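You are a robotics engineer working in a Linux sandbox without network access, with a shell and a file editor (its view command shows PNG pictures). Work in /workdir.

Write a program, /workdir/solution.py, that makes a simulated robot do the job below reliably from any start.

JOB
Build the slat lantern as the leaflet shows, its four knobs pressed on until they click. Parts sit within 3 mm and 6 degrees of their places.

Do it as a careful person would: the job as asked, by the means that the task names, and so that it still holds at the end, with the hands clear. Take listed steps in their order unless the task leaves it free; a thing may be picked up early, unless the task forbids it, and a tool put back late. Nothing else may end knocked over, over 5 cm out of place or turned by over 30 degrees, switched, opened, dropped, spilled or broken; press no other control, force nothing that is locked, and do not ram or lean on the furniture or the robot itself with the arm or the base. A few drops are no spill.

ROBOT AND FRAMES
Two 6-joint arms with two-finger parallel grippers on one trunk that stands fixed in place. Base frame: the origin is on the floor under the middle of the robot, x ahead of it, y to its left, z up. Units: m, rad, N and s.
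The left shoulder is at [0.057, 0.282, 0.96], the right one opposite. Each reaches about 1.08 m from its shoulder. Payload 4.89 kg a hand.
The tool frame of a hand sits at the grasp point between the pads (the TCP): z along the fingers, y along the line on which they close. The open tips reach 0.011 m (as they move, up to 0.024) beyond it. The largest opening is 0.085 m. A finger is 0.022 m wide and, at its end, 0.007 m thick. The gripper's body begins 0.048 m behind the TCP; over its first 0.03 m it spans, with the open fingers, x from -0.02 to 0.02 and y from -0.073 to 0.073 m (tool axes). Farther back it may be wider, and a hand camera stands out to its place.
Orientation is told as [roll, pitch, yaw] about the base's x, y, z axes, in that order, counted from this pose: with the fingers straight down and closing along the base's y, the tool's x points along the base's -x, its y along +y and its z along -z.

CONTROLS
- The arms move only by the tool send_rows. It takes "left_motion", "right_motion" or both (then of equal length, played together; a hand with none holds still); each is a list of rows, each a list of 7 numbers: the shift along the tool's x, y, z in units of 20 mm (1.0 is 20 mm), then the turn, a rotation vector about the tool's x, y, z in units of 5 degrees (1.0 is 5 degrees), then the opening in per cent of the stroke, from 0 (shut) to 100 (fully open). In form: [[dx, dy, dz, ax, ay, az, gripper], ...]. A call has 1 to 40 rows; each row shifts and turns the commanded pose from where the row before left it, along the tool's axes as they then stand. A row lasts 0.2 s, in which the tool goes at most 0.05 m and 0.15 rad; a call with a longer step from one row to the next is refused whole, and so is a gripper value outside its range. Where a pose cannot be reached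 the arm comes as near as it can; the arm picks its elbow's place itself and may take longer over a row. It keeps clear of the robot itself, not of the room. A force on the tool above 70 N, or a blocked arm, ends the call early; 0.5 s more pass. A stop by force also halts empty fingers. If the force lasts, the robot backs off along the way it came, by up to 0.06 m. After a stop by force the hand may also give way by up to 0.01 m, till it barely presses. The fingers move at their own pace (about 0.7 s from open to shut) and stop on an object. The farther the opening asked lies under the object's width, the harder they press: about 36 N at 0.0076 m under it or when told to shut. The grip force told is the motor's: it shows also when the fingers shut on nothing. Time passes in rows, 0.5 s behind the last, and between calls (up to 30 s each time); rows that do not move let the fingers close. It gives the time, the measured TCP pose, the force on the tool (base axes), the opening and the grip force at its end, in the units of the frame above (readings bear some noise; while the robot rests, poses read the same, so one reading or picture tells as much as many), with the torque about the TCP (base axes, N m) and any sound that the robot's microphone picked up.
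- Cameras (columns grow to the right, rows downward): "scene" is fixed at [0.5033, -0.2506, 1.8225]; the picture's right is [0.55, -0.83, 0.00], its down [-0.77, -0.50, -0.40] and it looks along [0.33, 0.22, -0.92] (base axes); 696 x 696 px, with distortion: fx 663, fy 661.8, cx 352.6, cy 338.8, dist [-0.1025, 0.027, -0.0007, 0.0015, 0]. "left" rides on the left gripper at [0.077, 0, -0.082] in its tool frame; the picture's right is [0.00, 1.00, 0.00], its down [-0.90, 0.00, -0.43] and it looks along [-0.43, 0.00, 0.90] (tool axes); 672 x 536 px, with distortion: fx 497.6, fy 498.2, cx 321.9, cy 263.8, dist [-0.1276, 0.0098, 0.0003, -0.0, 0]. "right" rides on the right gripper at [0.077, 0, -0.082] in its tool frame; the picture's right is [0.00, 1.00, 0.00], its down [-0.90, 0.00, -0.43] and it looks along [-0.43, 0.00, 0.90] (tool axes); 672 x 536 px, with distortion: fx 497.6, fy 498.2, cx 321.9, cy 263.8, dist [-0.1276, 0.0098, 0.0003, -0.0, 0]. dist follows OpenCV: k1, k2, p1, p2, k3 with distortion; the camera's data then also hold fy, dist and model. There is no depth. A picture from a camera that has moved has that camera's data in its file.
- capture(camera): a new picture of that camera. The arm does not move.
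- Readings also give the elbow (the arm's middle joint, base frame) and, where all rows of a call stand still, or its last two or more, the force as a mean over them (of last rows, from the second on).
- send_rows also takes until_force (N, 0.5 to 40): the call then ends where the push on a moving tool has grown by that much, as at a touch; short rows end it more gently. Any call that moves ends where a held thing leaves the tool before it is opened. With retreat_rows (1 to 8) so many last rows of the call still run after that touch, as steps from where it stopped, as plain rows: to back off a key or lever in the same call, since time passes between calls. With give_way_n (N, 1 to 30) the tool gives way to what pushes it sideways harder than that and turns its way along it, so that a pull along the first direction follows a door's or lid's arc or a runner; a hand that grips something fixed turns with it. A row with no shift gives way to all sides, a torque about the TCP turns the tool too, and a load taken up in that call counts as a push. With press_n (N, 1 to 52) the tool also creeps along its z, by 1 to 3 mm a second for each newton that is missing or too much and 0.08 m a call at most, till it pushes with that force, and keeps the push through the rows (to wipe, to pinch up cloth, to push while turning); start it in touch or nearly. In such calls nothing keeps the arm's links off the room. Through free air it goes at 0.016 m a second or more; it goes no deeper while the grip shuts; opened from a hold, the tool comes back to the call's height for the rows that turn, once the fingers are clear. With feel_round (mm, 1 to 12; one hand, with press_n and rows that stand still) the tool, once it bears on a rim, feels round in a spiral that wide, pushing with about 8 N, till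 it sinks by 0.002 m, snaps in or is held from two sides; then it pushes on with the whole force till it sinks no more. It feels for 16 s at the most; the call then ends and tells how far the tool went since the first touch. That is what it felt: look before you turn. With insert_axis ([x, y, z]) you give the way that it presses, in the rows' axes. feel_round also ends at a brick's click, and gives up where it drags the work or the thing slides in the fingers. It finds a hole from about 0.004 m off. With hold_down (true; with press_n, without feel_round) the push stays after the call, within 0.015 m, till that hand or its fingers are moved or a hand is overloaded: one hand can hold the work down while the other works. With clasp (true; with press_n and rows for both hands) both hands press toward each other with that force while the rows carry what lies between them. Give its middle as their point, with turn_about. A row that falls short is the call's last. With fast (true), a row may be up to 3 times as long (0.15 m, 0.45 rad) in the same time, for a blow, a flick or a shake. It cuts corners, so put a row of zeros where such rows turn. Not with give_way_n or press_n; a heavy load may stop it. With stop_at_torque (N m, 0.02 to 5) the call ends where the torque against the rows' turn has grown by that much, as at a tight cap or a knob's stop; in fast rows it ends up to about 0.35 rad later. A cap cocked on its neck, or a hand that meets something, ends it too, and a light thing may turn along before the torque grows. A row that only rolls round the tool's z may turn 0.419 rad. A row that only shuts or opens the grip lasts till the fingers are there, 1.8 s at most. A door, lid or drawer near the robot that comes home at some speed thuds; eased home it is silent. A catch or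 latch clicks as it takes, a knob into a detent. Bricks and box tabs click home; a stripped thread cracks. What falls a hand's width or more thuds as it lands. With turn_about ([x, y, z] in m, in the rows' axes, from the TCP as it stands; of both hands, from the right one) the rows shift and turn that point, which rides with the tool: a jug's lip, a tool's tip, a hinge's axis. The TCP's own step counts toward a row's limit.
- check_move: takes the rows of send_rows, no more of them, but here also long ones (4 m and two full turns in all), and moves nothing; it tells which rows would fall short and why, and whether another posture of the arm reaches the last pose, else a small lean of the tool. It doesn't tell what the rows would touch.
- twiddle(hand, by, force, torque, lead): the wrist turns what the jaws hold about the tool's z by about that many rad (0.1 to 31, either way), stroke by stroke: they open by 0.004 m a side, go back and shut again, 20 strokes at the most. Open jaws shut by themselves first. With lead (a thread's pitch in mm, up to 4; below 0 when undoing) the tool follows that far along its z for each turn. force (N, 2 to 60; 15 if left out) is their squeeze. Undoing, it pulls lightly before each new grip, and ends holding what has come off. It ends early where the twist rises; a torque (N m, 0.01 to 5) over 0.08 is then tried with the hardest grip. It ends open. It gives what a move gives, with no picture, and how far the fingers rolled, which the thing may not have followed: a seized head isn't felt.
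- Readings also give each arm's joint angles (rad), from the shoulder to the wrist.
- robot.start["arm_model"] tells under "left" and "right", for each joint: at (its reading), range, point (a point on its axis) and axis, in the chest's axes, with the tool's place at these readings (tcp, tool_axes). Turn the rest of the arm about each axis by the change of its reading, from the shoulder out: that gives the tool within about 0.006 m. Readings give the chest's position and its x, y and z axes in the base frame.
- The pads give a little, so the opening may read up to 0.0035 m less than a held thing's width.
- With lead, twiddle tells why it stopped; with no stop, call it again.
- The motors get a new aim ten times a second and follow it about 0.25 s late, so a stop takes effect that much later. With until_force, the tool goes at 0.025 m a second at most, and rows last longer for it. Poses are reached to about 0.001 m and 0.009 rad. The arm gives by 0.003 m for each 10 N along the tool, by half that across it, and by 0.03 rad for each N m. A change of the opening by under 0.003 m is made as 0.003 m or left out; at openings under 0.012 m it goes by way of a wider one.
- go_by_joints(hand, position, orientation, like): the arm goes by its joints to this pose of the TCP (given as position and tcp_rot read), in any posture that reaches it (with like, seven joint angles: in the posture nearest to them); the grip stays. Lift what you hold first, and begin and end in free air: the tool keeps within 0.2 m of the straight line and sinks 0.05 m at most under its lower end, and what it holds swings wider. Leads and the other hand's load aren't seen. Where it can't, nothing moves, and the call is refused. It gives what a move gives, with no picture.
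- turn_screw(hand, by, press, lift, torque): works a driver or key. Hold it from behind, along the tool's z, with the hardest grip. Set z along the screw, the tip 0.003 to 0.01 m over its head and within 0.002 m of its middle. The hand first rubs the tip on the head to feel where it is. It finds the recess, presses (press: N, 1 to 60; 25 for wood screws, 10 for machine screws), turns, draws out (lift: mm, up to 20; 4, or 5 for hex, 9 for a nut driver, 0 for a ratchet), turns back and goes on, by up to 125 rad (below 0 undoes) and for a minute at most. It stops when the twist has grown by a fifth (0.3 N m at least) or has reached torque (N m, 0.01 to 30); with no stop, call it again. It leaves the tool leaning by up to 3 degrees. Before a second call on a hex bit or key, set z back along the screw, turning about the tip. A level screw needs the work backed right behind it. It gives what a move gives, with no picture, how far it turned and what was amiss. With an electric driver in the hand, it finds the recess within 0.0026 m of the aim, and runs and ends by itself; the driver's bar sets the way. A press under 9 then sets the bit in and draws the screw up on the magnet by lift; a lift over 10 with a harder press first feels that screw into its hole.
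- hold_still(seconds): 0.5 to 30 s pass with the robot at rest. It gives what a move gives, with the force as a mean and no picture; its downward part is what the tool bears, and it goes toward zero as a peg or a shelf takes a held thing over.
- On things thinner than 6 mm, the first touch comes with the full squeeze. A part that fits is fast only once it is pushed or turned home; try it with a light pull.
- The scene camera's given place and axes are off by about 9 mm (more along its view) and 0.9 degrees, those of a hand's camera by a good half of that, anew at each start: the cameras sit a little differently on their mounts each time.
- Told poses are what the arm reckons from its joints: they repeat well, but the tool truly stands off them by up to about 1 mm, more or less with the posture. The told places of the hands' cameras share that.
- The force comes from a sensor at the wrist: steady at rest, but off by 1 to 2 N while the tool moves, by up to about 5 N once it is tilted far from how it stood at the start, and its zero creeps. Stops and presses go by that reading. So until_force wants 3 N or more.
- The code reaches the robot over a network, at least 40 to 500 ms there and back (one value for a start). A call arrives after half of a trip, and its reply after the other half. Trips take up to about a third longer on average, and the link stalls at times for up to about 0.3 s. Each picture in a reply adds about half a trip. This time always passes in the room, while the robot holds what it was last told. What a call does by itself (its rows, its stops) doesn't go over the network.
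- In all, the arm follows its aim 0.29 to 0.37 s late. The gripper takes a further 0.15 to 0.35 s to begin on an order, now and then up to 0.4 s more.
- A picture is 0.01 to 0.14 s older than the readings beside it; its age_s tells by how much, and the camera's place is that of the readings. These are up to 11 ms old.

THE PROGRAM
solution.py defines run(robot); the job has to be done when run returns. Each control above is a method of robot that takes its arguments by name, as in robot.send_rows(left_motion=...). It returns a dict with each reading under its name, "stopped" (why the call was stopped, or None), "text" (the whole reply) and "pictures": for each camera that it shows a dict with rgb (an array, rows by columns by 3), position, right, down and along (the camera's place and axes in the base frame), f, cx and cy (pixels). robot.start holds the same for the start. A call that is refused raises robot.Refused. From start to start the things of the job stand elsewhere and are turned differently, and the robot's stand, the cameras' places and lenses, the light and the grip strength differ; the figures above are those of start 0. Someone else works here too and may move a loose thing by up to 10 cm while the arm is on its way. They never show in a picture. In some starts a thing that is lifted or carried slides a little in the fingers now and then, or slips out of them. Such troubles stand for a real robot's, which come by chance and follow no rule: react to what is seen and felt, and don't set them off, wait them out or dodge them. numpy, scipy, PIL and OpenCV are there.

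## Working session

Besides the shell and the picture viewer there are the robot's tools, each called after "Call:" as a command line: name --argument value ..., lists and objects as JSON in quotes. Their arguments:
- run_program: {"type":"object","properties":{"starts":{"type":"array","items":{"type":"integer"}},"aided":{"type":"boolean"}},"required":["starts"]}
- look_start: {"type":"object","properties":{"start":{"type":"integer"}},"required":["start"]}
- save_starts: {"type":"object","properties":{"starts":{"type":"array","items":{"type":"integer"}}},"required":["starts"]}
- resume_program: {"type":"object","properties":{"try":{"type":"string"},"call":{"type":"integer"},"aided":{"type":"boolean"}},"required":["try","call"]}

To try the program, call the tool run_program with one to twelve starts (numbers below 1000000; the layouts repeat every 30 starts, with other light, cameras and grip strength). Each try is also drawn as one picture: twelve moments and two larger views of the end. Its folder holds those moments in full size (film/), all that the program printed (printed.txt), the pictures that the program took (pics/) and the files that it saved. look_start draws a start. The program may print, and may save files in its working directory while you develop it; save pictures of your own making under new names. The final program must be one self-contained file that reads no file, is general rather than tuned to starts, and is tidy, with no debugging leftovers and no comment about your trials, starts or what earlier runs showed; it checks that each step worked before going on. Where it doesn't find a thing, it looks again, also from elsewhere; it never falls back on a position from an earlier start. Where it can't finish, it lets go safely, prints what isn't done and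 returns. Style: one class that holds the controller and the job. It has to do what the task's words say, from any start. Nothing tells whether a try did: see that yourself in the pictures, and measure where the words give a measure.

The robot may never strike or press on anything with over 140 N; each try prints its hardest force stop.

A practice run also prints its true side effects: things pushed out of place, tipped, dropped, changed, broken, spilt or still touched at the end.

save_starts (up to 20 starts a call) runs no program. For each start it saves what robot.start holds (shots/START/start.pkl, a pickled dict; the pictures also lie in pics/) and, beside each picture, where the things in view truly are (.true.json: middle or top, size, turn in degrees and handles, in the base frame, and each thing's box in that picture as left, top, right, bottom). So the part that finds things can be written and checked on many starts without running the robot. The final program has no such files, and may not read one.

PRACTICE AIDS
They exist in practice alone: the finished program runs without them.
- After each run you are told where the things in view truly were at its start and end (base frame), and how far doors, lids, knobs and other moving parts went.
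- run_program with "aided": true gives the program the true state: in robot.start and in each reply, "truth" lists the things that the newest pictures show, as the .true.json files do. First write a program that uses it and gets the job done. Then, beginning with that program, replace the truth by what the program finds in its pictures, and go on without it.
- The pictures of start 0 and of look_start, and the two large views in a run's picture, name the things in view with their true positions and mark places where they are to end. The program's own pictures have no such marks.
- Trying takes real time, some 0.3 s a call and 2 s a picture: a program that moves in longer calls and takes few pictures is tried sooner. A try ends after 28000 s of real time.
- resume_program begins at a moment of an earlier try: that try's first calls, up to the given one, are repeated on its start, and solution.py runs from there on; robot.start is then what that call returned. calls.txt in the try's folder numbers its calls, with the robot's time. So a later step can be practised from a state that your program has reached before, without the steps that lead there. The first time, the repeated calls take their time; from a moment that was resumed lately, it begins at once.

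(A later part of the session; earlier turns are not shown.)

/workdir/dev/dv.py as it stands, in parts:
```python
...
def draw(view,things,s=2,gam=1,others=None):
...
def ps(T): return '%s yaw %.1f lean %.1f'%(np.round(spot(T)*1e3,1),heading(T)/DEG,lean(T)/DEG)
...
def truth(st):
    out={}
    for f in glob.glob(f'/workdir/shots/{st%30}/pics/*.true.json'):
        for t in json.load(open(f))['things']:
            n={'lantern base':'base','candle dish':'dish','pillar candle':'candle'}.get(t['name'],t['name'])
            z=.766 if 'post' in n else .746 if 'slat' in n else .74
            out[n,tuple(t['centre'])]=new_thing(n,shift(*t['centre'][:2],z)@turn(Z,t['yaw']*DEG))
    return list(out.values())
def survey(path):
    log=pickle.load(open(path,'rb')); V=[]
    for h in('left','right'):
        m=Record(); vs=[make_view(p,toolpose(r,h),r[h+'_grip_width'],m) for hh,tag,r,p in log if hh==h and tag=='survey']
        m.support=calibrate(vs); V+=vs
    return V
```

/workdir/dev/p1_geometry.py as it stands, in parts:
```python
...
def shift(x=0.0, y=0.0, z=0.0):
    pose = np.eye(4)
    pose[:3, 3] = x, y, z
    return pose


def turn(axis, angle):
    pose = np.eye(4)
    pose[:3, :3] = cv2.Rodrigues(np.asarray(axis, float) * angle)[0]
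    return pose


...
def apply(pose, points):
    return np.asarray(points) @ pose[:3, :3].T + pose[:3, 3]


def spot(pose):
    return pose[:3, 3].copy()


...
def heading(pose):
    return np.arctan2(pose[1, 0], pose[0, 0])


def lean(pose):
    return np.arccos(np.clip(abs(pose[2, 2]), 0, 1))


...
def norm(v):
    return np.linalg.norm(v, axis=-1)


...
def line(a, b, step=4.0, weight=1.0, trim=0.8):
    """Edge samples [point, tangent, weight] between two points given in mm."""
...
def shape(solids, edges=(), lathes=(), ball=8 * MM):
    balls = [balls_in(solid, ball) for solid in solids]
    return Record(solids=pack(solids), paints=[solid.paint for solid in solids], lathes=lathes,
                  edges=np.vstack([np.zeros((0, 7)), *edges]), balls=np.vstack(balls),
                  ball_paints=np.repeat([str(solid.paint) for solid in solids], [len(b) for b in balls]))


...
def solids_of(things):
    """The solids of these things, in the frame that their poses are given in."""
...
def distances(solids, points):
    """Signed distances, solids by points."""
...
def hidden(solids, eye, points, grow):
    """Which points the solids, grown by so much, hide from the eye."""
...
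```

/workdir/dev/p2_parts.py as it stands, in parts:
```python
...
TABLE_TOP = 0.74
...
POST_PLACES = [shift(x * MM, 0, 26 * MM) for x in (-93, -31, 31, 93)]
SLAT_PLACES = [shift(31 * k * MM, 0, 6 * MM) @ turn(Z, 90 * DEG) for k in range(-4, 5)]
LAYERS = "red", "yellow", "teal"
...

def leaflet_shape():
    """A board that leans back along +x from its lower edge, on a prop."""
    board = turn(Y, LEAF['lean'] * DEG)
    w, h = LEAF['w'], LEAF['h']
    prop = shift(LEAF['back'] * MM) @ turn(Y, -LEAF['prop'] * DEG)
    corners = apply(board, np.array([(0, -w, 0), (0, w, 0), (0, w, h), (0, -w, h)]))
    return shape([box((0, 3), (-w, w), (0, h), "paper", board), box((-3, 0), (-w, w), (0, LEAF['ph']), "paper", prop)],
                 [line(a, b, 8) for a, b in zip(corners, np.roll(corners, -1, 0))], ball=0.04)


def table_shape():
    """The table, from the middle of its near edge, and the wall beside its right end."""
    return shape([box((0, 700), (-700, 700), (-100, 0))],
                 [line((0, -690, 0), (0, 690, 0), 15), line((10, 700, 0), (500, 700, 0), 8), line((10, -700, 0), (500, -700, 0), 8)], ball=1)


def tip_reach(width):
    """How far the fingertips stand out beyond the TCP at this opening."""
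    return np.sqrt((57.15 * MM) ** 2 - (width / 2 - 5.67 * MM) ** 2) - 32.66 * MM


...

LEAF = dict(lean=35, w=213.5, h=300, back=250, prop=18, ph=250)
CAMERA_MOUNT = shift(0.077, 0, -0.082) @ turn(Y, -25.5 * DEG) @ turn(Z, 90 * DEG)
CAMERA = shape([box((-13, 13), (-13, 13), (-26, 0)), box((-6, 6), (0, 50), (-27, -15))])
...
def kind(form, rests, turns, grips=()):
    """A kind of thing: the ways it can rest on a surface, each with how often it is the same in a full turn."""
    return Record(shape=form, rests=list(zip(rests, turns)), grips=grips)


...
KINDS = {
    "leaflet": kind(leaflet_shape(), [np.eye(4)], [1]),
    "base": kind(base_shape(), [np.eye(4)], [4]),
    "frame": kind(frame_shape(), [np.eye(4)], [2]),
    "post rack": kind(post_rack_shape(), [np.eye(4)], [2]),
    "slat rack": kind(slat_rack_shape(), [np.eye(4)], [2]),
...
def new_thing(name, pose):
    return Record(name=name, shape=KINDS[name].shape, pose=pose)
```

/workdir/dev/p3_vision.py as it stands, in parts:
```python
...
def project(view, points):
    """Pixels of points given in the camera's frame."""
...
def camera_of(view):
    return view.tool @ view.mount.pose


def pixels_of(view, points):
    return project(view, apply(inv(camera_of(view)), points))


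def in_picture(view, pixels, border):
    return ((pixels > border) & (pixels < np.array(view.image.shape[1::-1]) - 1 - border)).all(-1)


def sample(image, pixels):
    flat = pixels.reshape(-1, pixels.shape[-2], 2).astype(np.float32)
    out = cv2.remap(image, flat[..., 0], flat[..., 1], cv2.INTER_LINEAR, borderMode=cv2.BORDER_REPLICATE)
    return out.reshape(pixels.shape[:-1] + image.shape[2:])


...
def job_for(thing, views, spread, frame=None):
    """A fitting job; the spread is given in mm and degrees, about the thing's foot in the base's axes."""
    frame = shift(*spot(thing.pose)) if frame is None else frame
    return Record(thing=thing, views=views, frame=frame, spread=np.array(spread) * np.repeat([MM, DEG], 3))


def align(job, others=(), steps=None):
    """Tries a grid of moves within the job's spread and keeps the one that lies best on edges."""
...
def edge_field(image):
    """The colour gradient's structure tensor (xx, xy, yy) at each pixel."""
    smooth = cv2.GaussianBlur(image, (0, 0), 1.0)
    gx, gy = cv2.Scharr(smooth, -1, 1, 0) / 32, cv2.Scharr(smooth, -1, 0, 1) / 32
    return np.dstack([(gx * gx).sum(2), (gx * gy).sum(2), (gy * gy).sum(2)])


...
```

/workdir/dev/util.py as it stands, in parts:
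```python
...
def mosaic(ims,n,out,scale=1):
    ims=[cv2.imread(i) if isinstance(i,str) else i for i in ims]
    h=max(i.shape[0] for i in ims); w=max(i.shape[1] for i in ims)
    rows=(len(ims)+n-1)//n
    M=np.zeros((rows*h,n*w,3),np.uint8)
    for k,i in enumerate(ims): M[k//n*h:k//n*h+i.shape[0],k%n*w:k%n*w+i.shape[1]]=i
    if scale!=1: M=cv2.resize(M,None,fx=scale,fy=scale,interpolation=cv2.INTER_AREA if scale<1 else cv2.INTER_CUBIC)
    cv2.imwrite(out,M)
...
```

View /workdir/tmp/a.png

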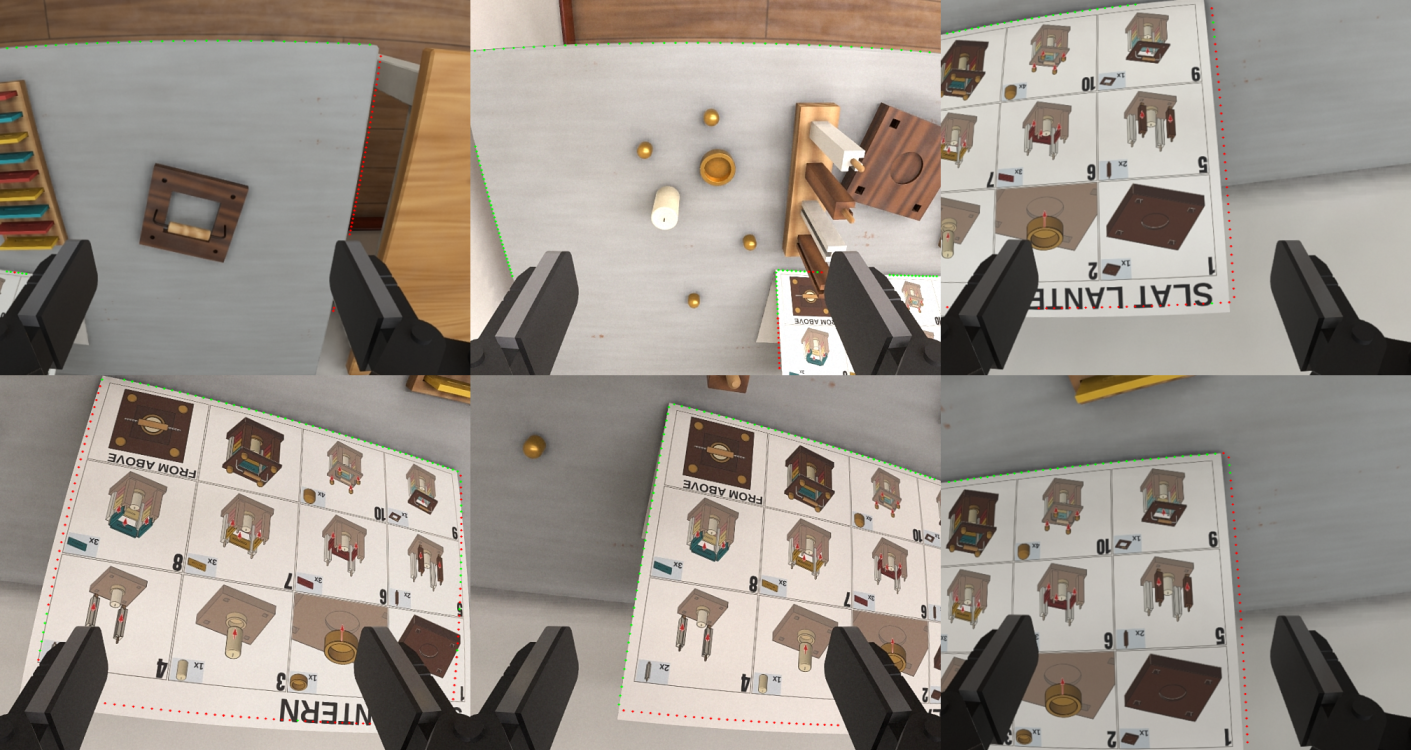

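```bash
cd /workdir/dev; python - <<'E'
s=open('p2_parts.py').read()
a=s.index("def leaflet_shape"); b=s.index("def tip_reach")
s=s[:a]+'''def leaflet_shape():
    """A board that leans back along +x from its lower edge, on a prop."""
    board = shift(z=5.5 * MM) @ turn(Y, 30 * DEG)
    corners = apply(board, np.array([(0, -210, 0), (0, 210, 0), (0, 210, 297), (0, -210, 297)]) * MM) / MM
    return shape([box((0, 4), (-210, 210), (0, 297), "paper", board), box((100, 180), (-210, 210), (0, 160))],
                 [line(a, b, 8) for a, b in zip(corners, np.roll(corners, -1, 0))], ball=0.04)


def table_shape():
    """The table top, from the middle of its near edge, and the wall beyond its right end."""
    return shape([box((0, 700), (-698, 698), (-60, 0)), box((-900, 900), (-790, -1000), (-700, 1500))],
                 [line((0, -690, 0), (0, 690, 0), 20), *[line((10, y, 0), (500, y, 0), 8) for y in (-698, 698)]], ball=1)


'''+s[b:]
s=s.replace("LEAF = dict(lean=35, w=213.5, h=300, back=250, prop=18, ph=250)\n","")
s=s.replace('''    "leaflet": kind''','''    "table": kind(table_shape(), [], []),
    "leaflet": kind''')
open('p2_parts.py','w').write(s)
E
cat > p4_search.py <<'E'


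# ---------------------------------------------------------------- finding things

# Middle and spread of log(red / green), log(blue / green) and log(green), against the table's grey.
PAINTS = {
    "grey": ((0, 0, -0.1), (0.012, 0.012, 0.1)),
    "paper": ((0.005, -0.005, 0.33), (0.02, 0.02, 0.07)),
    "white": ((0.03, -0.045, 0.1), (0.012, 0.012, 0.17)),
    "wax": ((0.04, -0.13, 0.2), (0.02, 0.025, 0.13)),
    "walnut": ((0.33, -0.25, -0.8), (0.04, 0.07, 0.22)),
    "beech": ((0.24, -0.33, -0.2), (0.03, 0.05, 0.17)),
    "brass": ((0.33, -0.85, -0.35), (0.08, 0.17, 0.3)),
    "red": ((0.8, -0.11, -1.0), (0.11, 0.06, 0.35)),
    "yellow": ((0.24, -0.95, -0.3), (0.05, 0.15, 0.3)),
    "teal": ((-0.8, 0.05, -0.45), (0.17, 0.05, 0.35)),
}
BENCH = np.array([0.56, -0.8]), np.array([1.24, 0.8])


def paints_of(view):
    """For each paint, how much each pixel looks like it (0 to 1)."""
    if view.paints is None:
        tone = np.log(cv2.GaussianBlur(view.rgb, (0, 0), 1.0) + 8)
        tone[..., ::2] -= tone[..., 1:2]
        tone = tone[..., (0, 2, 1)]
        pixels = pixels_of(view, np.array(list(itertools.product(np.arange(0.68, 0.97, 0.01), np.arange(-0.6, 0.6, 0.01), [TABLE_TOP]))))
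        for patch in (tone[tuple(pixels[in_picture(view, pixels, 2), ::-1].T.astype(int))], tone[::8, ::8].reshape(-1, 3)):
            patch = patch[(np.abs(patch[:, :2]) < 0.17).all(1) & (patch[:, 2] > 4.5)]
            if len(patch) > 40:
                tone = tone - np.median(patch, 0)
                break
        view.paints = {paint: (1 / (1 + (norm((tone - middle) / spread) / 2.8) ** 8)).astype(np.float32)
                       for paint, (middle, spread) in PAINTS.items()}
    return view.paints


def unexplained(view, known):
    """The pixels that show neither the fingers nor a thing that is known already."""
    paints = paints_of(view)
    free = np.ones(view.rgb.shape[:2], np.float32)
    for thing in [view.gripper, *known]:
        cover = np.zeros(free.shape, np.uint8)
        for pose, half in zip(thing.shape.solids.pose, thing.shape.solids.half):
            corners = apply(inv(camera_of(view)) @ thing.pose @ pose, np.array(list(itertools.product(*np.outer(half, (-1, 0, 1))))))
            corners = corners[corners[:, 2] > 0.6 * norm(corners)]
            if len(corners) > 2:
                cv2.fillConvexPoly(cover, cv2.convexHull(project(view, corners).astype(np.int32)), 1)
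        own = set(thing.shape.paints) - {None}
        if own and "paper" not in own:
            cover *= sum(paints[paint] for paint in own) > 0.2
        free *= 1 - cv2.dilate(cover, np.ones((5, 5), np.uint8))
    return free


def likeness(thing, views, others):
    """The share of a thing's visible bulk that shows its paint, and the share that is visible."""
    points = apply(thing.pose, thing.shape.balls[:, :3])
    hits = seen = 0
    for view in views:
        pixels = pixels_of(view, points)
        ok = in_picture(view, pixels, 2)
        ok[ok] = ~hidden(solids_of([t for t in [view.gripper, *others] if t is not thing]), spot(camera_of(view)), points[ok], MM)
        for paint in set(thing.shape.paints) - {None}:
            mine = ok & (thing.shape.ball_paints == paint)
            if mine.any():
                hits += sample(paints_of(view)[paint], pixels[None, mine]).sum()
                seen += mine.sum()
    return hits / max(seen, 1), seen / len(points)


def guesses(name, views, known, floor, region):
    """Poses on a level floor at which the colours that are not yet explained suit a kind of thing."""
    form = KINDS[name].shape
    size = norm(np.ptp(form.balls[:, :3], axis=0)) / 2 + form.balls[:, 3].max()
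    cell = np.clip(size / 18, 3 * MM, 8 * MM)
    pad = int((size * 2 + 0.03) / cell)
    xs, ys = (np.arange(lo - pad * cell, hi + pad * cell, cell) for lo, hi in zip(*region))
    free = [unexplained(view, known) for view in views]

    @functools.cache
    def evidence(paint, level, inside):
        points = np.dstack([*np.meshgrid(xs, ys, indexing="ij"), np.full((len(xs), len(ys)), floor + level * 2 * cell)])
        total = 0
        for view, mask in zip(views, free):
            pixels, paints = pixels_of(view, points), paints_of(view)
            field = paints[paint] - 0.7 * paints["grey"] if inside else -0.5 * paints[paint]
            total = total + sample(field * mask, pixels) * in_picture(view, pixels, 1)
        return total.astype(np.float32)

    found = []
    for rest, turns in KINDS[name].rests:
        painted = np.flatnonzero(form.ball_paints != "None")
        painted = np.random.default_rng(0).permutation(painted)[:70]
        points = apply(rest, form.balls[painted, :3])
        ring = np.array(list(itertools.product(*[np.linspace(-size - 0.02, size + 0.02, 31)] * 2, [0])))
        gap = distances(solids_of([Record(shape=form, pose=rest)]), ring + 6 * MM * Z).min(0)
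        ring = ring[(gap > 6 * MM) & (gap < 8 * MM + size / 8)]
        ring = ring[::max(1, len(ring) // 30)]
        probes = [(p, str(paint), True, 1 / len(points)) for p, paint in zip(points, form.ball_paints[painted])]
        probes += [(p, form.paints[0], False, 1 / len(ring)) for p in ring]
        yaws = np.linspace(0, 2 * np.pi / turns, max(1, int(2 * np.pi / turns * size / cell / 2)), endpoint=False)
        if name == "leaflet":
            yaws = np.arange(-40, 41, 4) * DEG
        for half in np.array_split(yaws, 2 if turns == 1 else 1):
            scores = np.zeros((len(half), len(xs) - 2 * pad, len(ys) - 2 * pad), np.float32)
            for score, yaw in zip(scores, half):
                for point, paint, inside, weight in probes:
                    i, j = pad + np.round(apply(turn(Z, yaw), point)[:2] / cell).astype(int)
                    score += np.float32(weight) * evidence(paint, round(point[2] / cell / 2), inside)[i:i + score.shape[0], j:j + score.shape[1]]
            for _ in range(3):
                k, i, j = np.unravel_index(scores.argmax(), scores.shape)
                found.append((scores[k, i, j], shift(xs[i + pad], ys[j + pad], floor) @ turn(Z, half[k]) @ rest))
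                near = int(0.6 * size / cell) + 2
                scores[:, max(0, i - near):i + near, max(0, j - near):j + near] = -1
    found.sort(key=lambda entry: -entry[0])
    return [pose for score, pose in found if score > max(0.1, 0.6 * found[0][0])][:12]


def settle(thing, views, others, spread, rough=True):
    """Fits one thing to the views and gives the share of its edges that they bear out."""
    spread = np.array(spread, float)
    if KINDS[thing.name].rests and KINDS[thing.name].rests[0][1] == np.inf and lean(thing.pose) < 10 * DEG:
        spread[5] = 0
    if rough:
        align(job_for(thing, views, spread * (1, 1, 0, 0, 0, 1)), others)
    job, = fit([job_for(thing, views, spread)], others)
    return job.support if job.seen > 15 else 0


def find(name, views, known, floor=TABLE_TOP, region=BENCH):
    """The best match for a kind of thing that rests on the floor, or None."""
    known = [thing for thing in known if thing.name != "table"]
    best, merit = None, 0
    for pose in guesses(name, views, known, floor, region):
        thing = new_thing(name, pose)
        support = settle(thing, views, known, (10, 10, 0.5, 0, 0, 6))
        like, _ = likeness(thing, views, known)
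        overlap = -(distances(solids_of(known), apply(thing.pose, thing.shape.balls[:, :3])) - thing.shape.balls[:, 3]).min(initial=1)
        if support > 0.5 and like > 0.25 and overlap < 4 * MM and support * (1 + like) > merit:
            best, merit = thing, support * (1 + like)
    return best


def find_table(views):
    """The table is the grey area; its near edge and its left end place it."""
    xs, ys = np.arange(0.45, 0.95, 0.005), np.arange(-0.4, 0.95, 0.005)
    points = np.dstack([*np.meshgrid(xs, ys, indexing="ij"), np.full((len(xs), len(ys)), TABLE_TOP)])
    grey = 0
    for view in views:
        pixels, paints = pixels_of(view, points), paints_of(view)
        field = paints["grey"] + paints["paper"] - 0.4
        grey = grey + sample(field * unexplained(view, []), pixels) * in_picture(view, pixels, 1)
    covered = grey[::-1].cumsum(0)[::-1].cumsum(1)
    i, j = np.unravel_index(covered.argmax(), covered.shape)
    table = new_thing("table", shift(xs[i], ys[j] - 0.698, TABLE_TOP))
    return table if settle(table, views, [], (15, 25, 0, 0, 0, 3)) > 0.4 else None


def best_of(options, views, others, spread):
    """Of several readings of one thing, the one that the views bear out best, and its support."""
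    supports = [settle(thing, views, others, spread, rough=False) for thing in options]
    return options[int(np.argmax(supports))], max(supports)


def slats_in(rack, views, known):
    blanks = [new_thing("red slat", rack.pose @ place) for place in SLAT_PLACES]
    slats = []
    for blank in blanks:
        options = [new_thing(f"{paint} slat", blank.pose) for paint in LAYERS]
        likes = [likeness(slat, views, known + [b for b in blanks if b is not blank])[0] for slat in options]
        if max(likes) > 0.5:
            slats.append(options[int(np.argmax(likes))])
    return slats


def posts_in(rack, views, known):
    blanks = [new_thing("door post", rack.pose @ place) for place in POST_PLACES]
    posts = []
    for blank in blanks:
        others = known + [b for b in blanks if b is not blank]
        name = "door post" if likeness(blank, views, others)[0] > 0.5 else "corner post"
        options = [new_thing(name, blank.pose @ turn(Z, k * 90 * DEG)) for k in range(4)]
        post, support = best_of(options, views, others, (2, 2, 0.5, 0.5, 0.5, 3))
        if support > 0.5:
            posts.append(post)
    return posts
E
cat > t11.py <<'E'
from dv import *
def scan(V):
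    K=[find_table(V)]; log=[]
    for name in ['leaflet','slat rack','base','frame','post rack','dish','candle']+['knob']*5:
        t0=time.time(); t=find(name,V,K)
        if t is None: log.append(name+' NONE'); continue
        K.append(t)
        log.append('%s %.2f/%.2f %.1fs'%(name,fit([job_for(t,V,[0]*6)],K[1:],spans=(1.5,))[0].support,likeness(t,V,K[1:])[0],time.time()-t0))
        if name=='slat rack': K+=slats_in(t,V,K[1:])
        if name=='post rack': K+=posts_in(t,V,K[1:])
    return K,log
def cmp(K,st):
    out=[]
    for t in truth(st):
        c=[k for k in K if k.name==t.name]
        if not c: out.append(t.name+' MISSING'); continue
        k=min(c,key=lambda k:norm(spot(k.pose)-spot(t.pose))); d=norm(spot(k.pose)-spot(t.pose))*1e3
        per={'base':90,'dish':1e-9,'candle':1e-9}.get(t.name,180 if 'slat' in t.name else 360)
        a=((heading(k.pose)-heading(t.pose))/DEG+per/2)%per-per/2
        if d>2.5 or abs(a)>2: out.append('%s off %.1f mm %.1f deg'%(t.name,d,a))
    return out
if __name__=='__main__':
  ims=[]
  for st in(0,10,24,1,9,14):
    V=survey(f'../runs/006_start{st}/log.pkl'); K,log=scan(V); print(st,ps(K[0].pose),'; '.join(log),cmp(K,st))
    ims+=[draw(V[3],K,1,others=K[1:])]
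  mosaic(ims,3,'../tmp/a.png',.75)
E
time python t11.py
```

```text
0 [609.3 -29.5 740. ] yaw 0.1 lean 0.0 leaflet NONE; slat rack 0.93/0.27 0.4s; base 0.96/0.86 0.2s; frame 0.94/0.83 0.2s; post rack 0.91/0.55 0.4s; dish 0.91/0.88 0.2s; candle 0.97/0.71 0.9s; knob 1.00/0.82 1.1s; knob 0.99/0.79 0.7s; knob 0.94/0.77 0.5s; knob 1.00/0.78 1.0s; knob 0.51/0.55 1.1s ['corner post MISSING', 'corner post MISSING', 'door post MISSING', 'door post MISSING']
10 [609.4 -30.1 740. ] yaw 0.1 lean 0.0 leaflet 0.64/0.68 0.4s; slat rack NONE; base 0.97/0.84 0.2s; frame 0.85/0.71 0.2s; post rack 0.92/0.49 0.4s; dish 0.93/0.91 0.4s; candle 0.88/0.88 0.7s; knob NONE; knob NONE; knob NONE; knob NONE; knob NONE ['corner post MISSING', 'corner post MISSING', 'door post MISSING', 'door post MISSING', 'red slat MISSING', 'red slat MISSING', 'red slat MISSING', 'yellow slat MISSING', 'yellow slat MISSING', 'yellow slat MISSING', 'teal slat MISSING', 'teal slat MISSING', 'teal slat MISSING']
24 [604.2 -31.3 740. ] yaw 0.6 lean 0.0 leaflet 0.71/0.65 0.4s; slat rack 0.81/0.62 0.4s; base 0.91/0.84 0.2s; frame 0.85/0.64 0.2s; post rack 0.74/0.51 0.4s; dish 0.94/0.72 0.5s; candle 0.96/0.98 0.8s; knob NONE; knob NONE; knob NONE; knob NONE; knob NONE ['red slat MISSING', 'red slat MISSING', 'red slat MISSING', 'yellow slat MISSING', 'yellow slat MISSING', 'yellow slat MISSING', 'teal slat MISSING', 'teal slat MISSING', 'teal slat MISSING']
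1 [609.   69.6 740. ] yaw -0.0 lean 0.0 leaflet NONE; slat rack 0.96/0.45 0.4s; base 0.92/0.73 0.2s; frame 0.95/0.52 0.2s; post rack 0.80/0.54 0.3s; dish 0.87/0.93 0.4s; candle 0.93/0.92 0.9s; knob 0.51/0.74 1.2s; knob NONE; knob NONE; knob NONE; knob NONE ['red slat MISSING', 'red slat MISSING', 'red slat MISSING', 'yellow slat MISSING', 'yellow slat MISSING', 'yellow slat MISSING', 'teal slat MISSING', 'teal slat MISSING', 'teal slat MISSING']
9 [609.8 -28.7 740. ] yaw -0.0 lean 0.0 leaflet 0.54/0.61 0.4s; slat rack NONE; base 0.98/0.87 0.2s; frame 0.85/0.80 0.2s; post rack 0.81/0.41 0.4s; dish NONE; candle 0.92/0.87 0.9s; knob NONE; knob NONE; knob NONE; knob NONE; knob NONE ['dish MISSING', 'corner post MISSING', 'corner post MISSING', 'door post MISSING', 'door post MISSING', 'red slat MISSING', 'red slat MISSING', 'red slat MISSING', 'yellow slat MISSING', 'yellow slat MISSING', 'yellow slat MISSING', 'teal slat MISSING', 'teal slat MISSING', 'teal slat MISSING']
14 [610.5 -29.8 740. ] yaw 0.1 lean 0.0 leaflet NONE; slat rack 0.74/0.54 0.4s; base 0.93/0.89 0.2s; frame 0.84/0.83 0.2s; post rack 0.76/0.50 0.4s; dish NONE; candle 0.98/0.98 0.8s; knob NONE; knob NONE; knob NONE; knob NONE; knob NONE ['dish MISSING', 'red slat MISSING', 'red slat MISSING', 'red slat MISSING', 'yellow slat MISSING', 'yellow slat MISSING', 'yellow slat MISSING', 'teal slat MISSING', 'teal slat MISSING', 'teal slat MISSING']
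real	1m1.943s
user	1m49.479s
sys	0m0.943s
```

View /workdir/tmp/a.png

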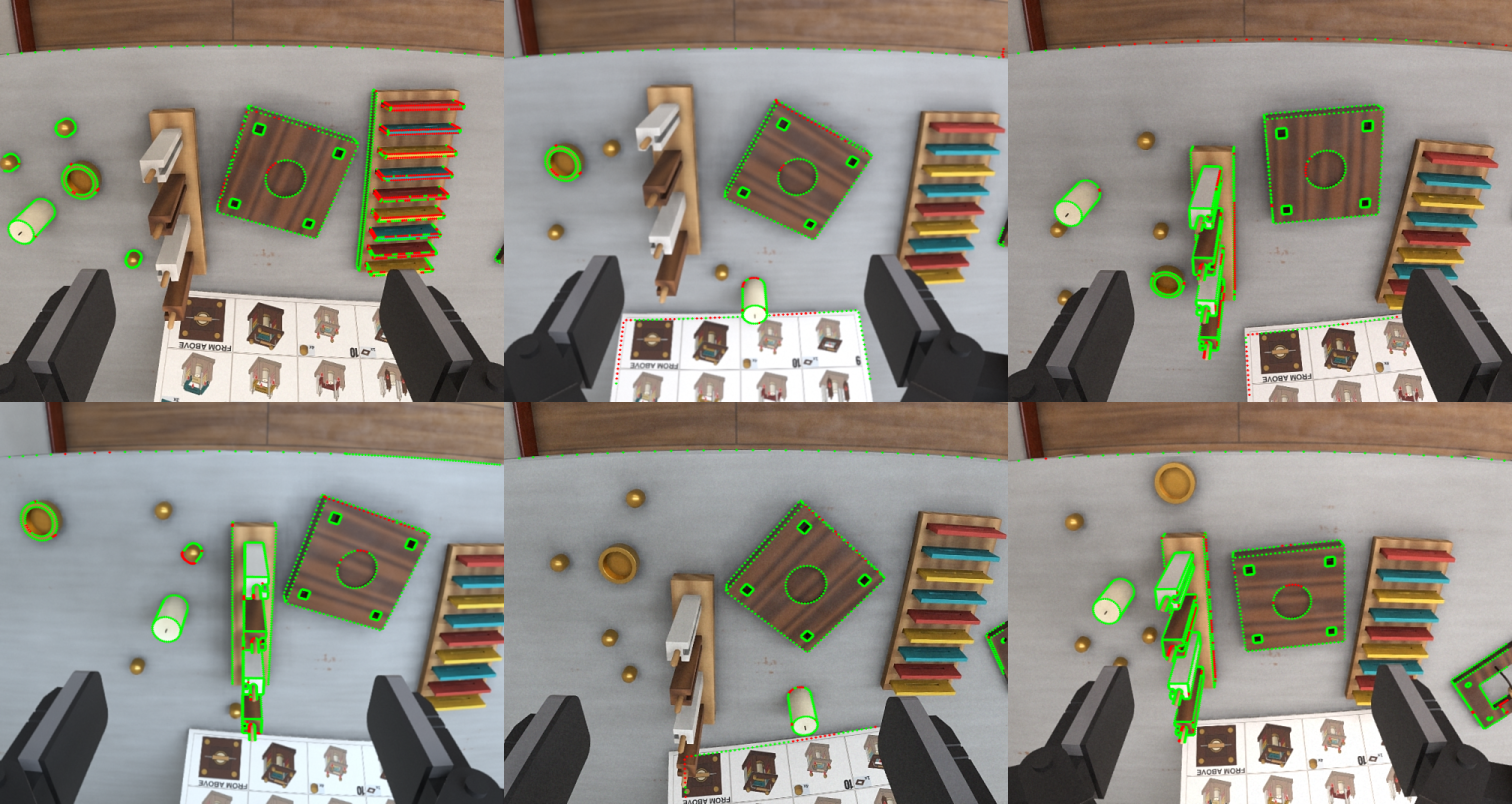

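```bash
cd /workdir/dev; cat > t12.py <<'E'
from dv import *
ims=[]
for st in(10,9,1):
    V=survey(f'../runs/006_start{st}/log.pkl')
    for v in(V[3],V[1]):
        P=paints_of(v); c=dict(grey=(90,90,90),paper=(255,160,255),white=(255,255,255),wax=(255,200,0),walnut=(30,60,130),beech=(120,190,230),brass=(0,110,255),red=(0,0,255),yellow=(0,255,0),teal=(200,200,0))
        w=sum(P.values()); ims.append((sum(P[k][...,None]*np.array(c[k]) for k in P)/np.maximum(w,1)[...,None]).astype(np.uint8))
mosaic(ims[::2]+ims[1::2],3,'../tmp/a.png',.75)
E
python t12.py
```

```text
(no output)
```

View /workdir/tmp/a.png

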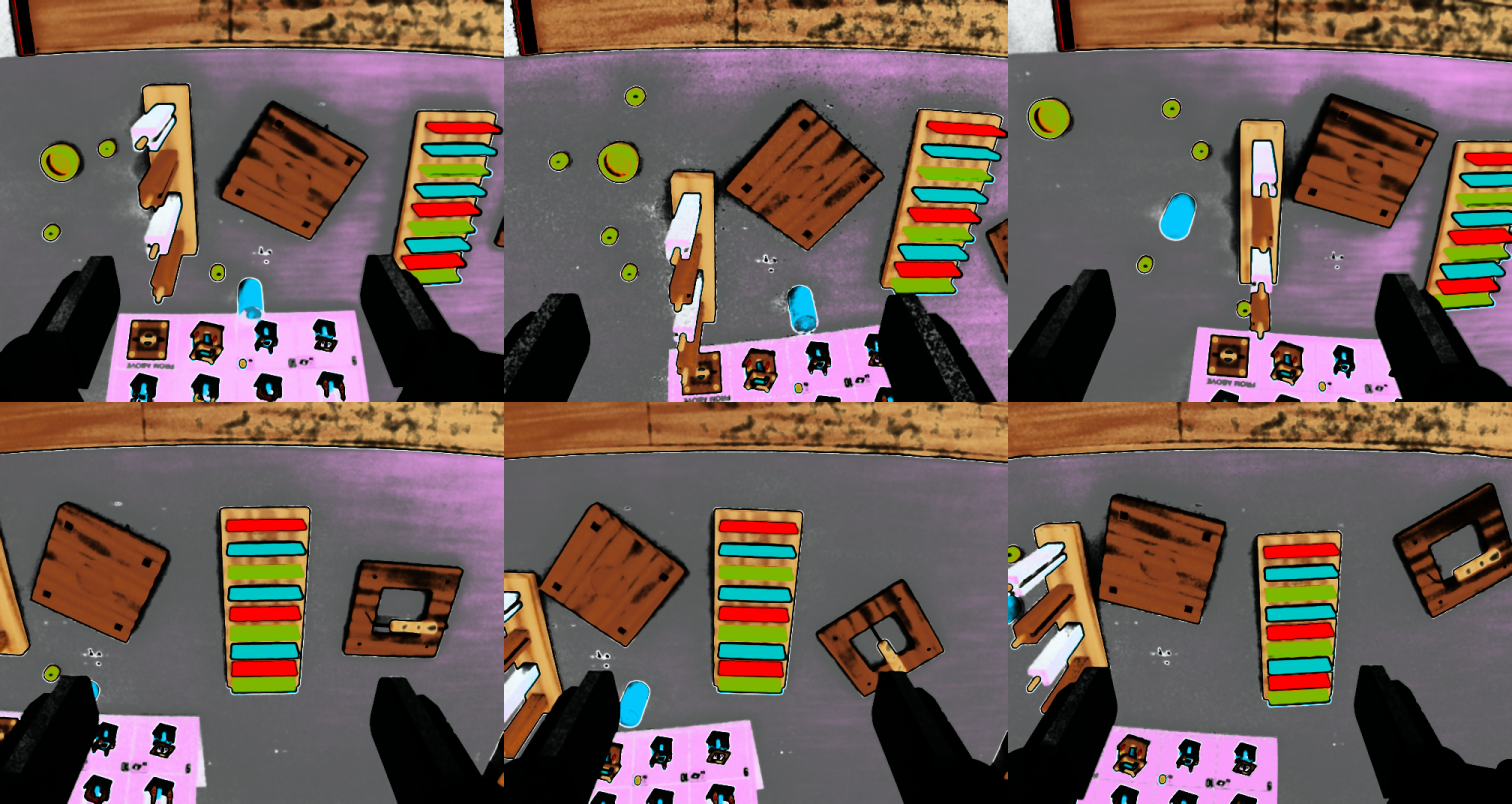

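```bash
cd /workdir/dev; python - <<'E'
s=open('p4_search.py').read()
s=s.replace('"paper": ((0.005, -0.005, 0.33), (0.02, 0.02, 0.07))','"paper": ((0.005, -0.005, 0.38), (0.02, 0.02, 0.07))').replace('"walnut": ((0.33, -0.25, -0.8), (0.04, 0.07, 0.22))','"walnut": ((0.32, -0.23, -0.8), (0.05, 0.07, 0.22))').replace('(0.012, 0.012, 0.1))','(0.012, 0.012, 0.11))')
s=s.replace("BENCH = np.array([0.56, -0.8]), np.array([1.24, 0.8])\n","")
a=s.index("def find(");b=s.index("def find_table")
s=s[:a]+'''def find(name, views, known, region, floor=TABLE_TOP):
    """The best match for a kind of thing that rests on a level floor within a region, or None."""
    best, merit = None, 0
    for pose in guesses(name, views, known, floor, region):
        thing = new_thing(name, pose)
        support = settle(thing, views, known, (20, 25, 0.5, 0, 0, 6) if name == "leaflet" else (10, 10, 0.5, 0, 0, 6))
        like, _ = likeness(thing, views, known)
        overlap = -(distances(solids_of(known), apply(thing.pose, thing.shape.balls[:, :3])) - thing.shape.balls[:, 3]).min(initial=1)
        if support > 0.55 and like > 0.2 and overlap < 4 * MM and support * (1 + like) > merit:
            best, merit = thing, support * (1 + like)
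    return best


def top_of(table):
    """The region of the table's top on which things may lie."""
    return spot(table.pose)[:2] + (0.01, -0.68), spot(table.pose)[:2] + (0.62, 0.68)


'''+s[b:]
open('p4_search.py','w').write(s)
s=open('t11.py').read()
s=s.replace("t=find(name,V,K)","t=find(name,V,K[1:],top_of(K[0]))")
open('t11.py','w').write(s)
E
export OMP_NUM_THREADS=1 OPENBLAS_NUM_THREADS=1; time python t11.py
```

```text
0 [609.3 -29.5 740. ] yaw 0.1 lean 0.0 leaflet 0.90/0.56 0.4s; slat rack 0.93/0.27 0.3s; base 0.96/0.93 0.2s; frame 0.94/0.92 0.2s; post rack 0.74/0.50 0.3s; dish 0.92/0.88 0.3s; candle 0.97/0.71 0.8s; knob 1.00/0.82 1.1s; knob 0.99/0.79 0.7s; knob 0.94/0.77 0.5s; knob 1.00/0.78 0.5s; knob NONE []
10 [609.4 -30.1 740. ] yaw 0.1 lean 0.0 leaflet 0.80/0.62 0.4s; slat rack NONE; base 0.97/0.92 0.2s; frame 0.86/0.87 0.2s; post rack 0.76/0.52 0.3s; dish 0.92/0.91 0.4s; candle 0.89/0.88 0.7s; knob NONE; knob NONE; knob NONE; knob NONE; knob NONE ['red slat MISSING', 'red slat MISSING', 'red slat MISSING', 'yellow slat MISSING', 'yellow slat MISSING', 'yellow slat MISSING', 'teal slat MISSING', 'teal slat MISSING', 'teal slat MISSING']
24 [604.2 -31.3 740. ] yaw 0.6 lean 0.0 leaflet NONE; slat rack 0.94/0.21 0.3s; base 0.91/0.93 0.2s; frame 0.85/0.82 0.3s; post rack 0.73/0.52 0.2s; dish 0.94/0.72 0.2s; candle 0.96/0.98 0.8s; knob 1.00/0.87 1.0s; knob 1.00/0.85 1.0s; knob 1.00/0.85 0.7s; knob 0.92/0.82 0.5s; knob NONE ['door post off 0.9 mm -90.4 deg']
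1 [609.   69.6 740. ] yaw -0.0 lean 0.0 leaflet 0.67/0.52 0.4s; slat rack 0.95/0.21 0.3s; base 0.92/0.83 0.2s; frame 0.95/0.72 0.3s; post rack 0.80/0.54 0.2s; dish 0.87/0.93 0.2s; candle 0.93/0.92 0.9s; knob 0.99/0.83 1.1s; knob 1.00/0.80 0.8s; knob 0.97/0.80 0.5s; knob 0.98/0.79 0.4s; knob NONE []
9 [609.8 -28.7 740. ] yaw -0.0 lean 0.0 leaflet 0.71/0.58 0.4s; slat rack 0.95/0.25 0.3s; base 0.98/0.94 0.2s; frame 0.85/0.91 0.2s; post rack 0.68/0.48 0.2s; dish 0.94/0.92 0.2s; candle 0.92/0.87 1.0s; knob 1.00/0.86 1.1s; knob 1.00/0.82 1.2s; knob 1.00/0.80 0.9s; knob 0.89/0.87 0.6s; knob 0.83/0.30 0.5s []
14 [610.5 -29.8 740. ] yaw 0.1 lean 0.0 leaflet 0.64/0.53 0.4s; slat rack 0.88/0.21 0.3s; base 0.93/0.95 0.2s; frame 0.84/0.91 0.2s; post rack 0.76/0.50 0.2s; dish 0.80/0.91 0.2s; candle 0.98/0.98 0.8s; knob 1.00/0.83 1.0s; knob 1.00/0.81 0.8s; knob 0.92/0.80 0.5s; knob 1.00/0.83 0.6s; knob NONE []
real	0m48.604s
user	0m49.279s
sys	0m1.111s
```

```bash
cd /workdir/dev; python - <<'E'
s=open('p4_search.py').read()
s=s.replace('''        support = settle(thing, views, known, (20, 25, 0.5, 0, 0, 6) if name == "leaflet" else (10, 10, 0.5, 0, 0, 6))
        like, _ = likeness(thing, views, known)
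''','''        support = settle(thing, views, known + blanks_in(thing), (20, 25, 1, 0, 0, 6) if name == "leaflet" else (10, 10, 0.5, 0, 0, 6))
        like, _ = likeness(thing, views, known + blanks_in(thing))
''').replace("like > 0.2 and","like > 0.4 and")
s=s.replace('''def find(name''','''def blanks_in(rack):
    """Stand-ins for all that a rack can hold; other things hold nothing."""
    name, places = {"post rack": ("door post", POST_PLACES), "slat rack": ("red slat", SLAT_PLACES)}.get(rack.name, (None, []))
    return [new_thing(name, rack.pose @ place) for place in places]


def find(name''')
s=s.replace('''[new_thing("red slat", rack.pose @ place) for place in SLAT_PLACES]''','blanks_in(rack)').replace('''[new_thing("door post", rack.pose @ place) for place in POST_PLACES]''','blanks_in(rack)')
open('p4_search.py','w').write(s)
E
cat > t12.py <<'E'
from dv import *
ims=[]
for st in(0,10,24,1,9,14):
    V=survey(f'../runs/006_start{st}/log.pkl'); tb=find_table(V)
    g=guesses('leaflet',V,[],.74,top_of(tb)); t=new_thing('leaflet',g[0]); s=settle(t,V,[],(20,25,1,0,0,6)); a=ps(t.pose)
    j,=fit([job_for(t,V,(5,5,5,0,5,3),t.pose)],spans=(6,4,3,2,1.5)); print(st,ps(g[0]),'|',a,round(s,2),'|',ps(t.pose),round(j.support,2),j.change[4]/DEG)
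    ims.append(draw(V[3],[t],2)[650:,:])
mosaic(ims[:4],2,'../tmp/a.png',.6)
E
export OMP_NUM_THREADS=1 OPENBLAS_NUM_THREADS=1; python t12.py
```

```text
0 [1019.3  -37.5  740. ] yaw -4.0 lean 0.0 | [1001.1  -30.7  739.6] yaw -4.9 lean 0.0 0.91 | [1000.5  -30.6  740.2] yaw -4.9 lean 0.9 0.91 0.89813165192182
10 [1075.4 -126.1  740. ] yaw 8.0 lean 0.0 | [1055.  -124.6  739.9] yaw 1.2 lean 0.0 0.71 | [1047.8 -127.8  747. ] yaw 0.9 lean 1.1 0.86 -1.0613175720203263
24 [1094.2   56.7  740. ] yaw 12.0 lean 0.0 | [1072.5   66.5  740. ] yaw 7.4 lean 0.0 0.42 | [1070.8   67.   739.2] yaw 6.7 lean 1.2 0.43 -1.2346285574739928
1 [1099.   -34.4  740. ] yaw -4.0 lean 0.0 | [1078.6  -33.5  740.1] yaw -5.4 lean 0.0 0.67 | [1077.5  -33.7  741.2] yaw -5.4 lean 0.0 0.66 0.033389379354376574
9 [1019.8  -20.7  740. ] yaw -40.0 lean 0.0 | [1032.3  -47.1  740. ] yaw -37.2 lean 0.0 0.28 | [1031.5  -46.5  740.2] yaw -37.4 lean 1.8 0.35 1.8430651532861944
14 [1060.5  -85.8  740. ] yaw 4.0 lean 0.0 | [1048.   -85.3  740.1] yaw 4.1 lean 0.0 0.65 | [1047.   -85.3  741. ] yaw 4.1 lean 0.2 0.66 0.23763375242974893
```

View /workdir/tmp/a.png

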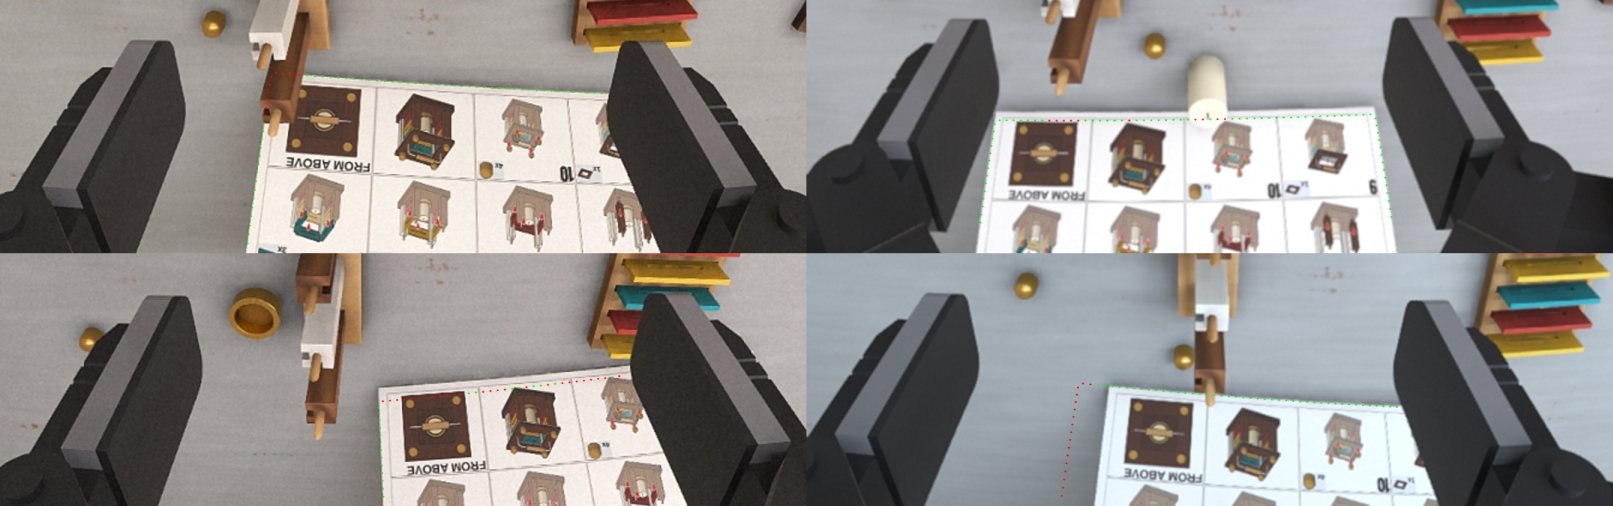

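```bash
cd /workdir/dev; python - <<'E'
s=open('p4_search.py').read()
s=s.replace('''        support = settle(thing, views, known + blanks_in(thing), (20, 25, 1, 0, 0, 6) if name == "leaflet" else (10, 10, 0.5, 0, 0, 6))
''','''        if name == "leaflet":
            align(job_for(thing, [paper_only(view) for view in views], (45, 45, 0, 0, 0, 10)))
        support = settle(thing, views, known + blanks_in(thing), (10, 10, 0.5, 0, 0, 6), rough=name != "leaflet")
''').replace("np.arange(-40, 41, 4)","np.arange(-28, 29, 4)")
s=s.replace('''def blanks_in(rack):''','''def paper_only(view):
    """The view with no edges but those of white paper, whose print is left out."""
    paper = cv2.morphologyEx(paints_of(view)["paper"], cv2.MORPH_CLOSE, np.ones((7, 7), np.uint8))
    return Record(**{**vars(view), "edges": edge_field(np.dstack([cv2.GaussianBlur(100 * paper, (0, 0), 2.5)] * 3))})


def blanks_in(rack):''')
open('p4_search.py','w').write(s)
E
export OMP_NUM_THREADS=1 OPENBLAS_NUM_THREADS=1; time python t11.py
```

```text
0 [609.3 -29.5 740. ] yaw 0.1 lean 0.0 leaflet NONE; slat rack 0.93/0.27 0.4s; base 0.96/0.93 0.3s; frame 0.94/0.92 0.3s; post rack 0.73/0.49 0.5s; dish 0.92/0.88 0.3s; candle 0.97/0.71 1.1s; knob 1.00/0.82 1.3s; knob 0.99/0.79 0.9s; knob 0.94/0.77 0.6s; knob 1.00/0.78 0.6s; knob NONE []
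10 [609.4 -30.1 740. ] yaw 0.1 lean 0.0 leaflet 0.95/0.66 0.7s; slat rack NONE; base 0.97/0.92 0.3s; frame 0.86/0.87 0.3s; post rack 0.75/0.52 0.5s; dish 0.92/0.91 0.5s; candle 0.89/0.88 0.9s; knob NONE; knob NONE; knob NONE; knob NONE; knob NONE ['red slat MISSING', 'red slat MISSING', 'red slat MISSING', 'yellow slat MISSING', 'yellow slat MISSING', 'yellow slat MISSING', 'teal slat MISSING', 'teal slat MISSING', 'teal slat MISSING']
24 [604.2 -31.3 740. ] yaw 0.6 lean 0.0 leaflet 0.97/0.60 0.7s; slat rack 0.94/0.21 0.4s; base 0.91/0.93 0.2s; frame 0.85/0.82 0.3s; post rack 0.73/0.51 0.3s; dish 0.94/0.72 0.3s; candle 0.96/0.98 1.1s; knob 1.00/0.87 1.6s; knob 1.00/0.85 1.2s; knob 1.00/0.85 1.0s; knob 0.92/0.82 0.6s; knob NONE []
1 [609.   69.6 740. ] yaw -0.0 lean 0.0 leaflet 0.99/0.66 0.6s; slat rack 0.95/0.21 0.4s; base 0.92/0.83 0.3s; frame 0.95/0.72 0.3s; post rack 0.80/0.54 0.3s; dish 0.87/0.93 0.3s; candle 0.93/0.92 1.0s; knob 0.99/0.83 1.3s; knob 1.00/0.80 0.9s; knob 0.97/0.80 0.6s; knob 0.98/0.79 0.4s; knob NONE []
9 [609.8 -28.7 740. ] yaw -0.0 lean 0.0 leaflet 0.71/0.61 0.7s; slat rack 0.95/0.25 0.4s; base 0.98/0.94 0.3s; frame 0.85/0.91 0.3s; post rack 0.73/0.50 0.3s; dish 0.94/0.92 0.3s; candle 0.92/0.87 1.0s; knob 1.00/0.86 1.2s; knob 1.00/0.82 1.2s; knob 1.00/0.80 0.9s; knob 0.89/0.87 0.6s; knob NONE ['door post off 0.6 mm -89.7 deg']
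14 [610.5 -29.8 740. ] yaw 0.1 lean 0.0 leaflet 0.97/0.60 0.6s; slat rack 0.88/0.21 0.4s; base 0.93/0.95 0.3s; frame 0.84/0.91 0.3s; post rack 0.76/0.50 0.3s; dish 0.80/0.91 0.3s; candle 0.98/0.98 0.9s; knob 1.00/0.83 1.4s; knob 1.00/0.81 0.9s; knob 0.92/0.80 0.5s; knob 1.00/0.83 0.7s; knob NONE []
real	1m2.249s
user	0m58.575s
sys	0m2.137s
```

```bash
cd /workdir/dev; cat > t12.py <<'E'
from dv import *
for st,name in((0,'leaflet'),(9,'leaflet'),(10,'slat rack')):
    V=survey(f'../runs/006_start{st}/log.pkl'); tb=find_table(V)
    for g in guesses(name,V,[],.74,top_of(tb)):
        t=new_thing(name,g)
        if name=='leaflet': align(job_for(t, [paper_only(view) for view in V], (45, 45, 0, 0, 0, 10)))
        a=ps(t.pose); s=settle(t,V,blanks_in(t),(10,10,.5,0,0,6),name!='leaflet'); print(st,ps(g),'|',a,'|',ps(t.pose),round(s,2),likeness(t,V,blanks_in(t)))
print([ps(t.pose) for t in truth(10) if t.name=='red slat'])
E
export OMP_NUM_THREADS=1 OPENBLAS_NUM_THREADS=1; python t12.py | sed 's/ lean 0.0//g; s/np.float..//g'
```

```text
0 [1019.3  -37.5  740. ] yaw -4.0 | [1004.3  -37.5  740. ] yaw -1.5 | [1004.5  -35.4  740. ] yaw -1.8 0.44 ((0.537237666902088), (0.9180327868852459))
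0 [1027.3 -109.5  740. ] yaw 4.0 | [ 997.3 -109.5  740. ] yaw -3.5 | [ 994.2 -109.2  740. ] yaw -5.0 0.49 ((0.44945153130425347), (0.9836065573770492))
9 [1083.8    3.3  740. ] yaw 8.0 | [1068.8    3.3  740. ] yaw 8.0 | [1068.7    3.8  740. ] yaw 8.9 0.71 ((0.6106748419292902), (0.644808743169399))
9 [1083.8 -124.7  740. ] yaw 0.0 | [1083.8 -124.7  740. ] yaw 7.5 | [1088.9 -126.   740. ] yaw 8.8 0.59 ((0.5407434278918851), (0.6775956284153005))
10 [827.4 185.9 740. ] yaw 173.8 | [827.4 185.9 740. ] yaw 173.8 | [824.8 182.3 740. ] yaw 179.5 0.42 ((0.7160163567080136), (0.9047619047619048))
['[826. 186. 746.] yaw -89.0', '[702. 183. 746.] yaw -89.0', '[919. 188. 746.] yaw -89.0']
```

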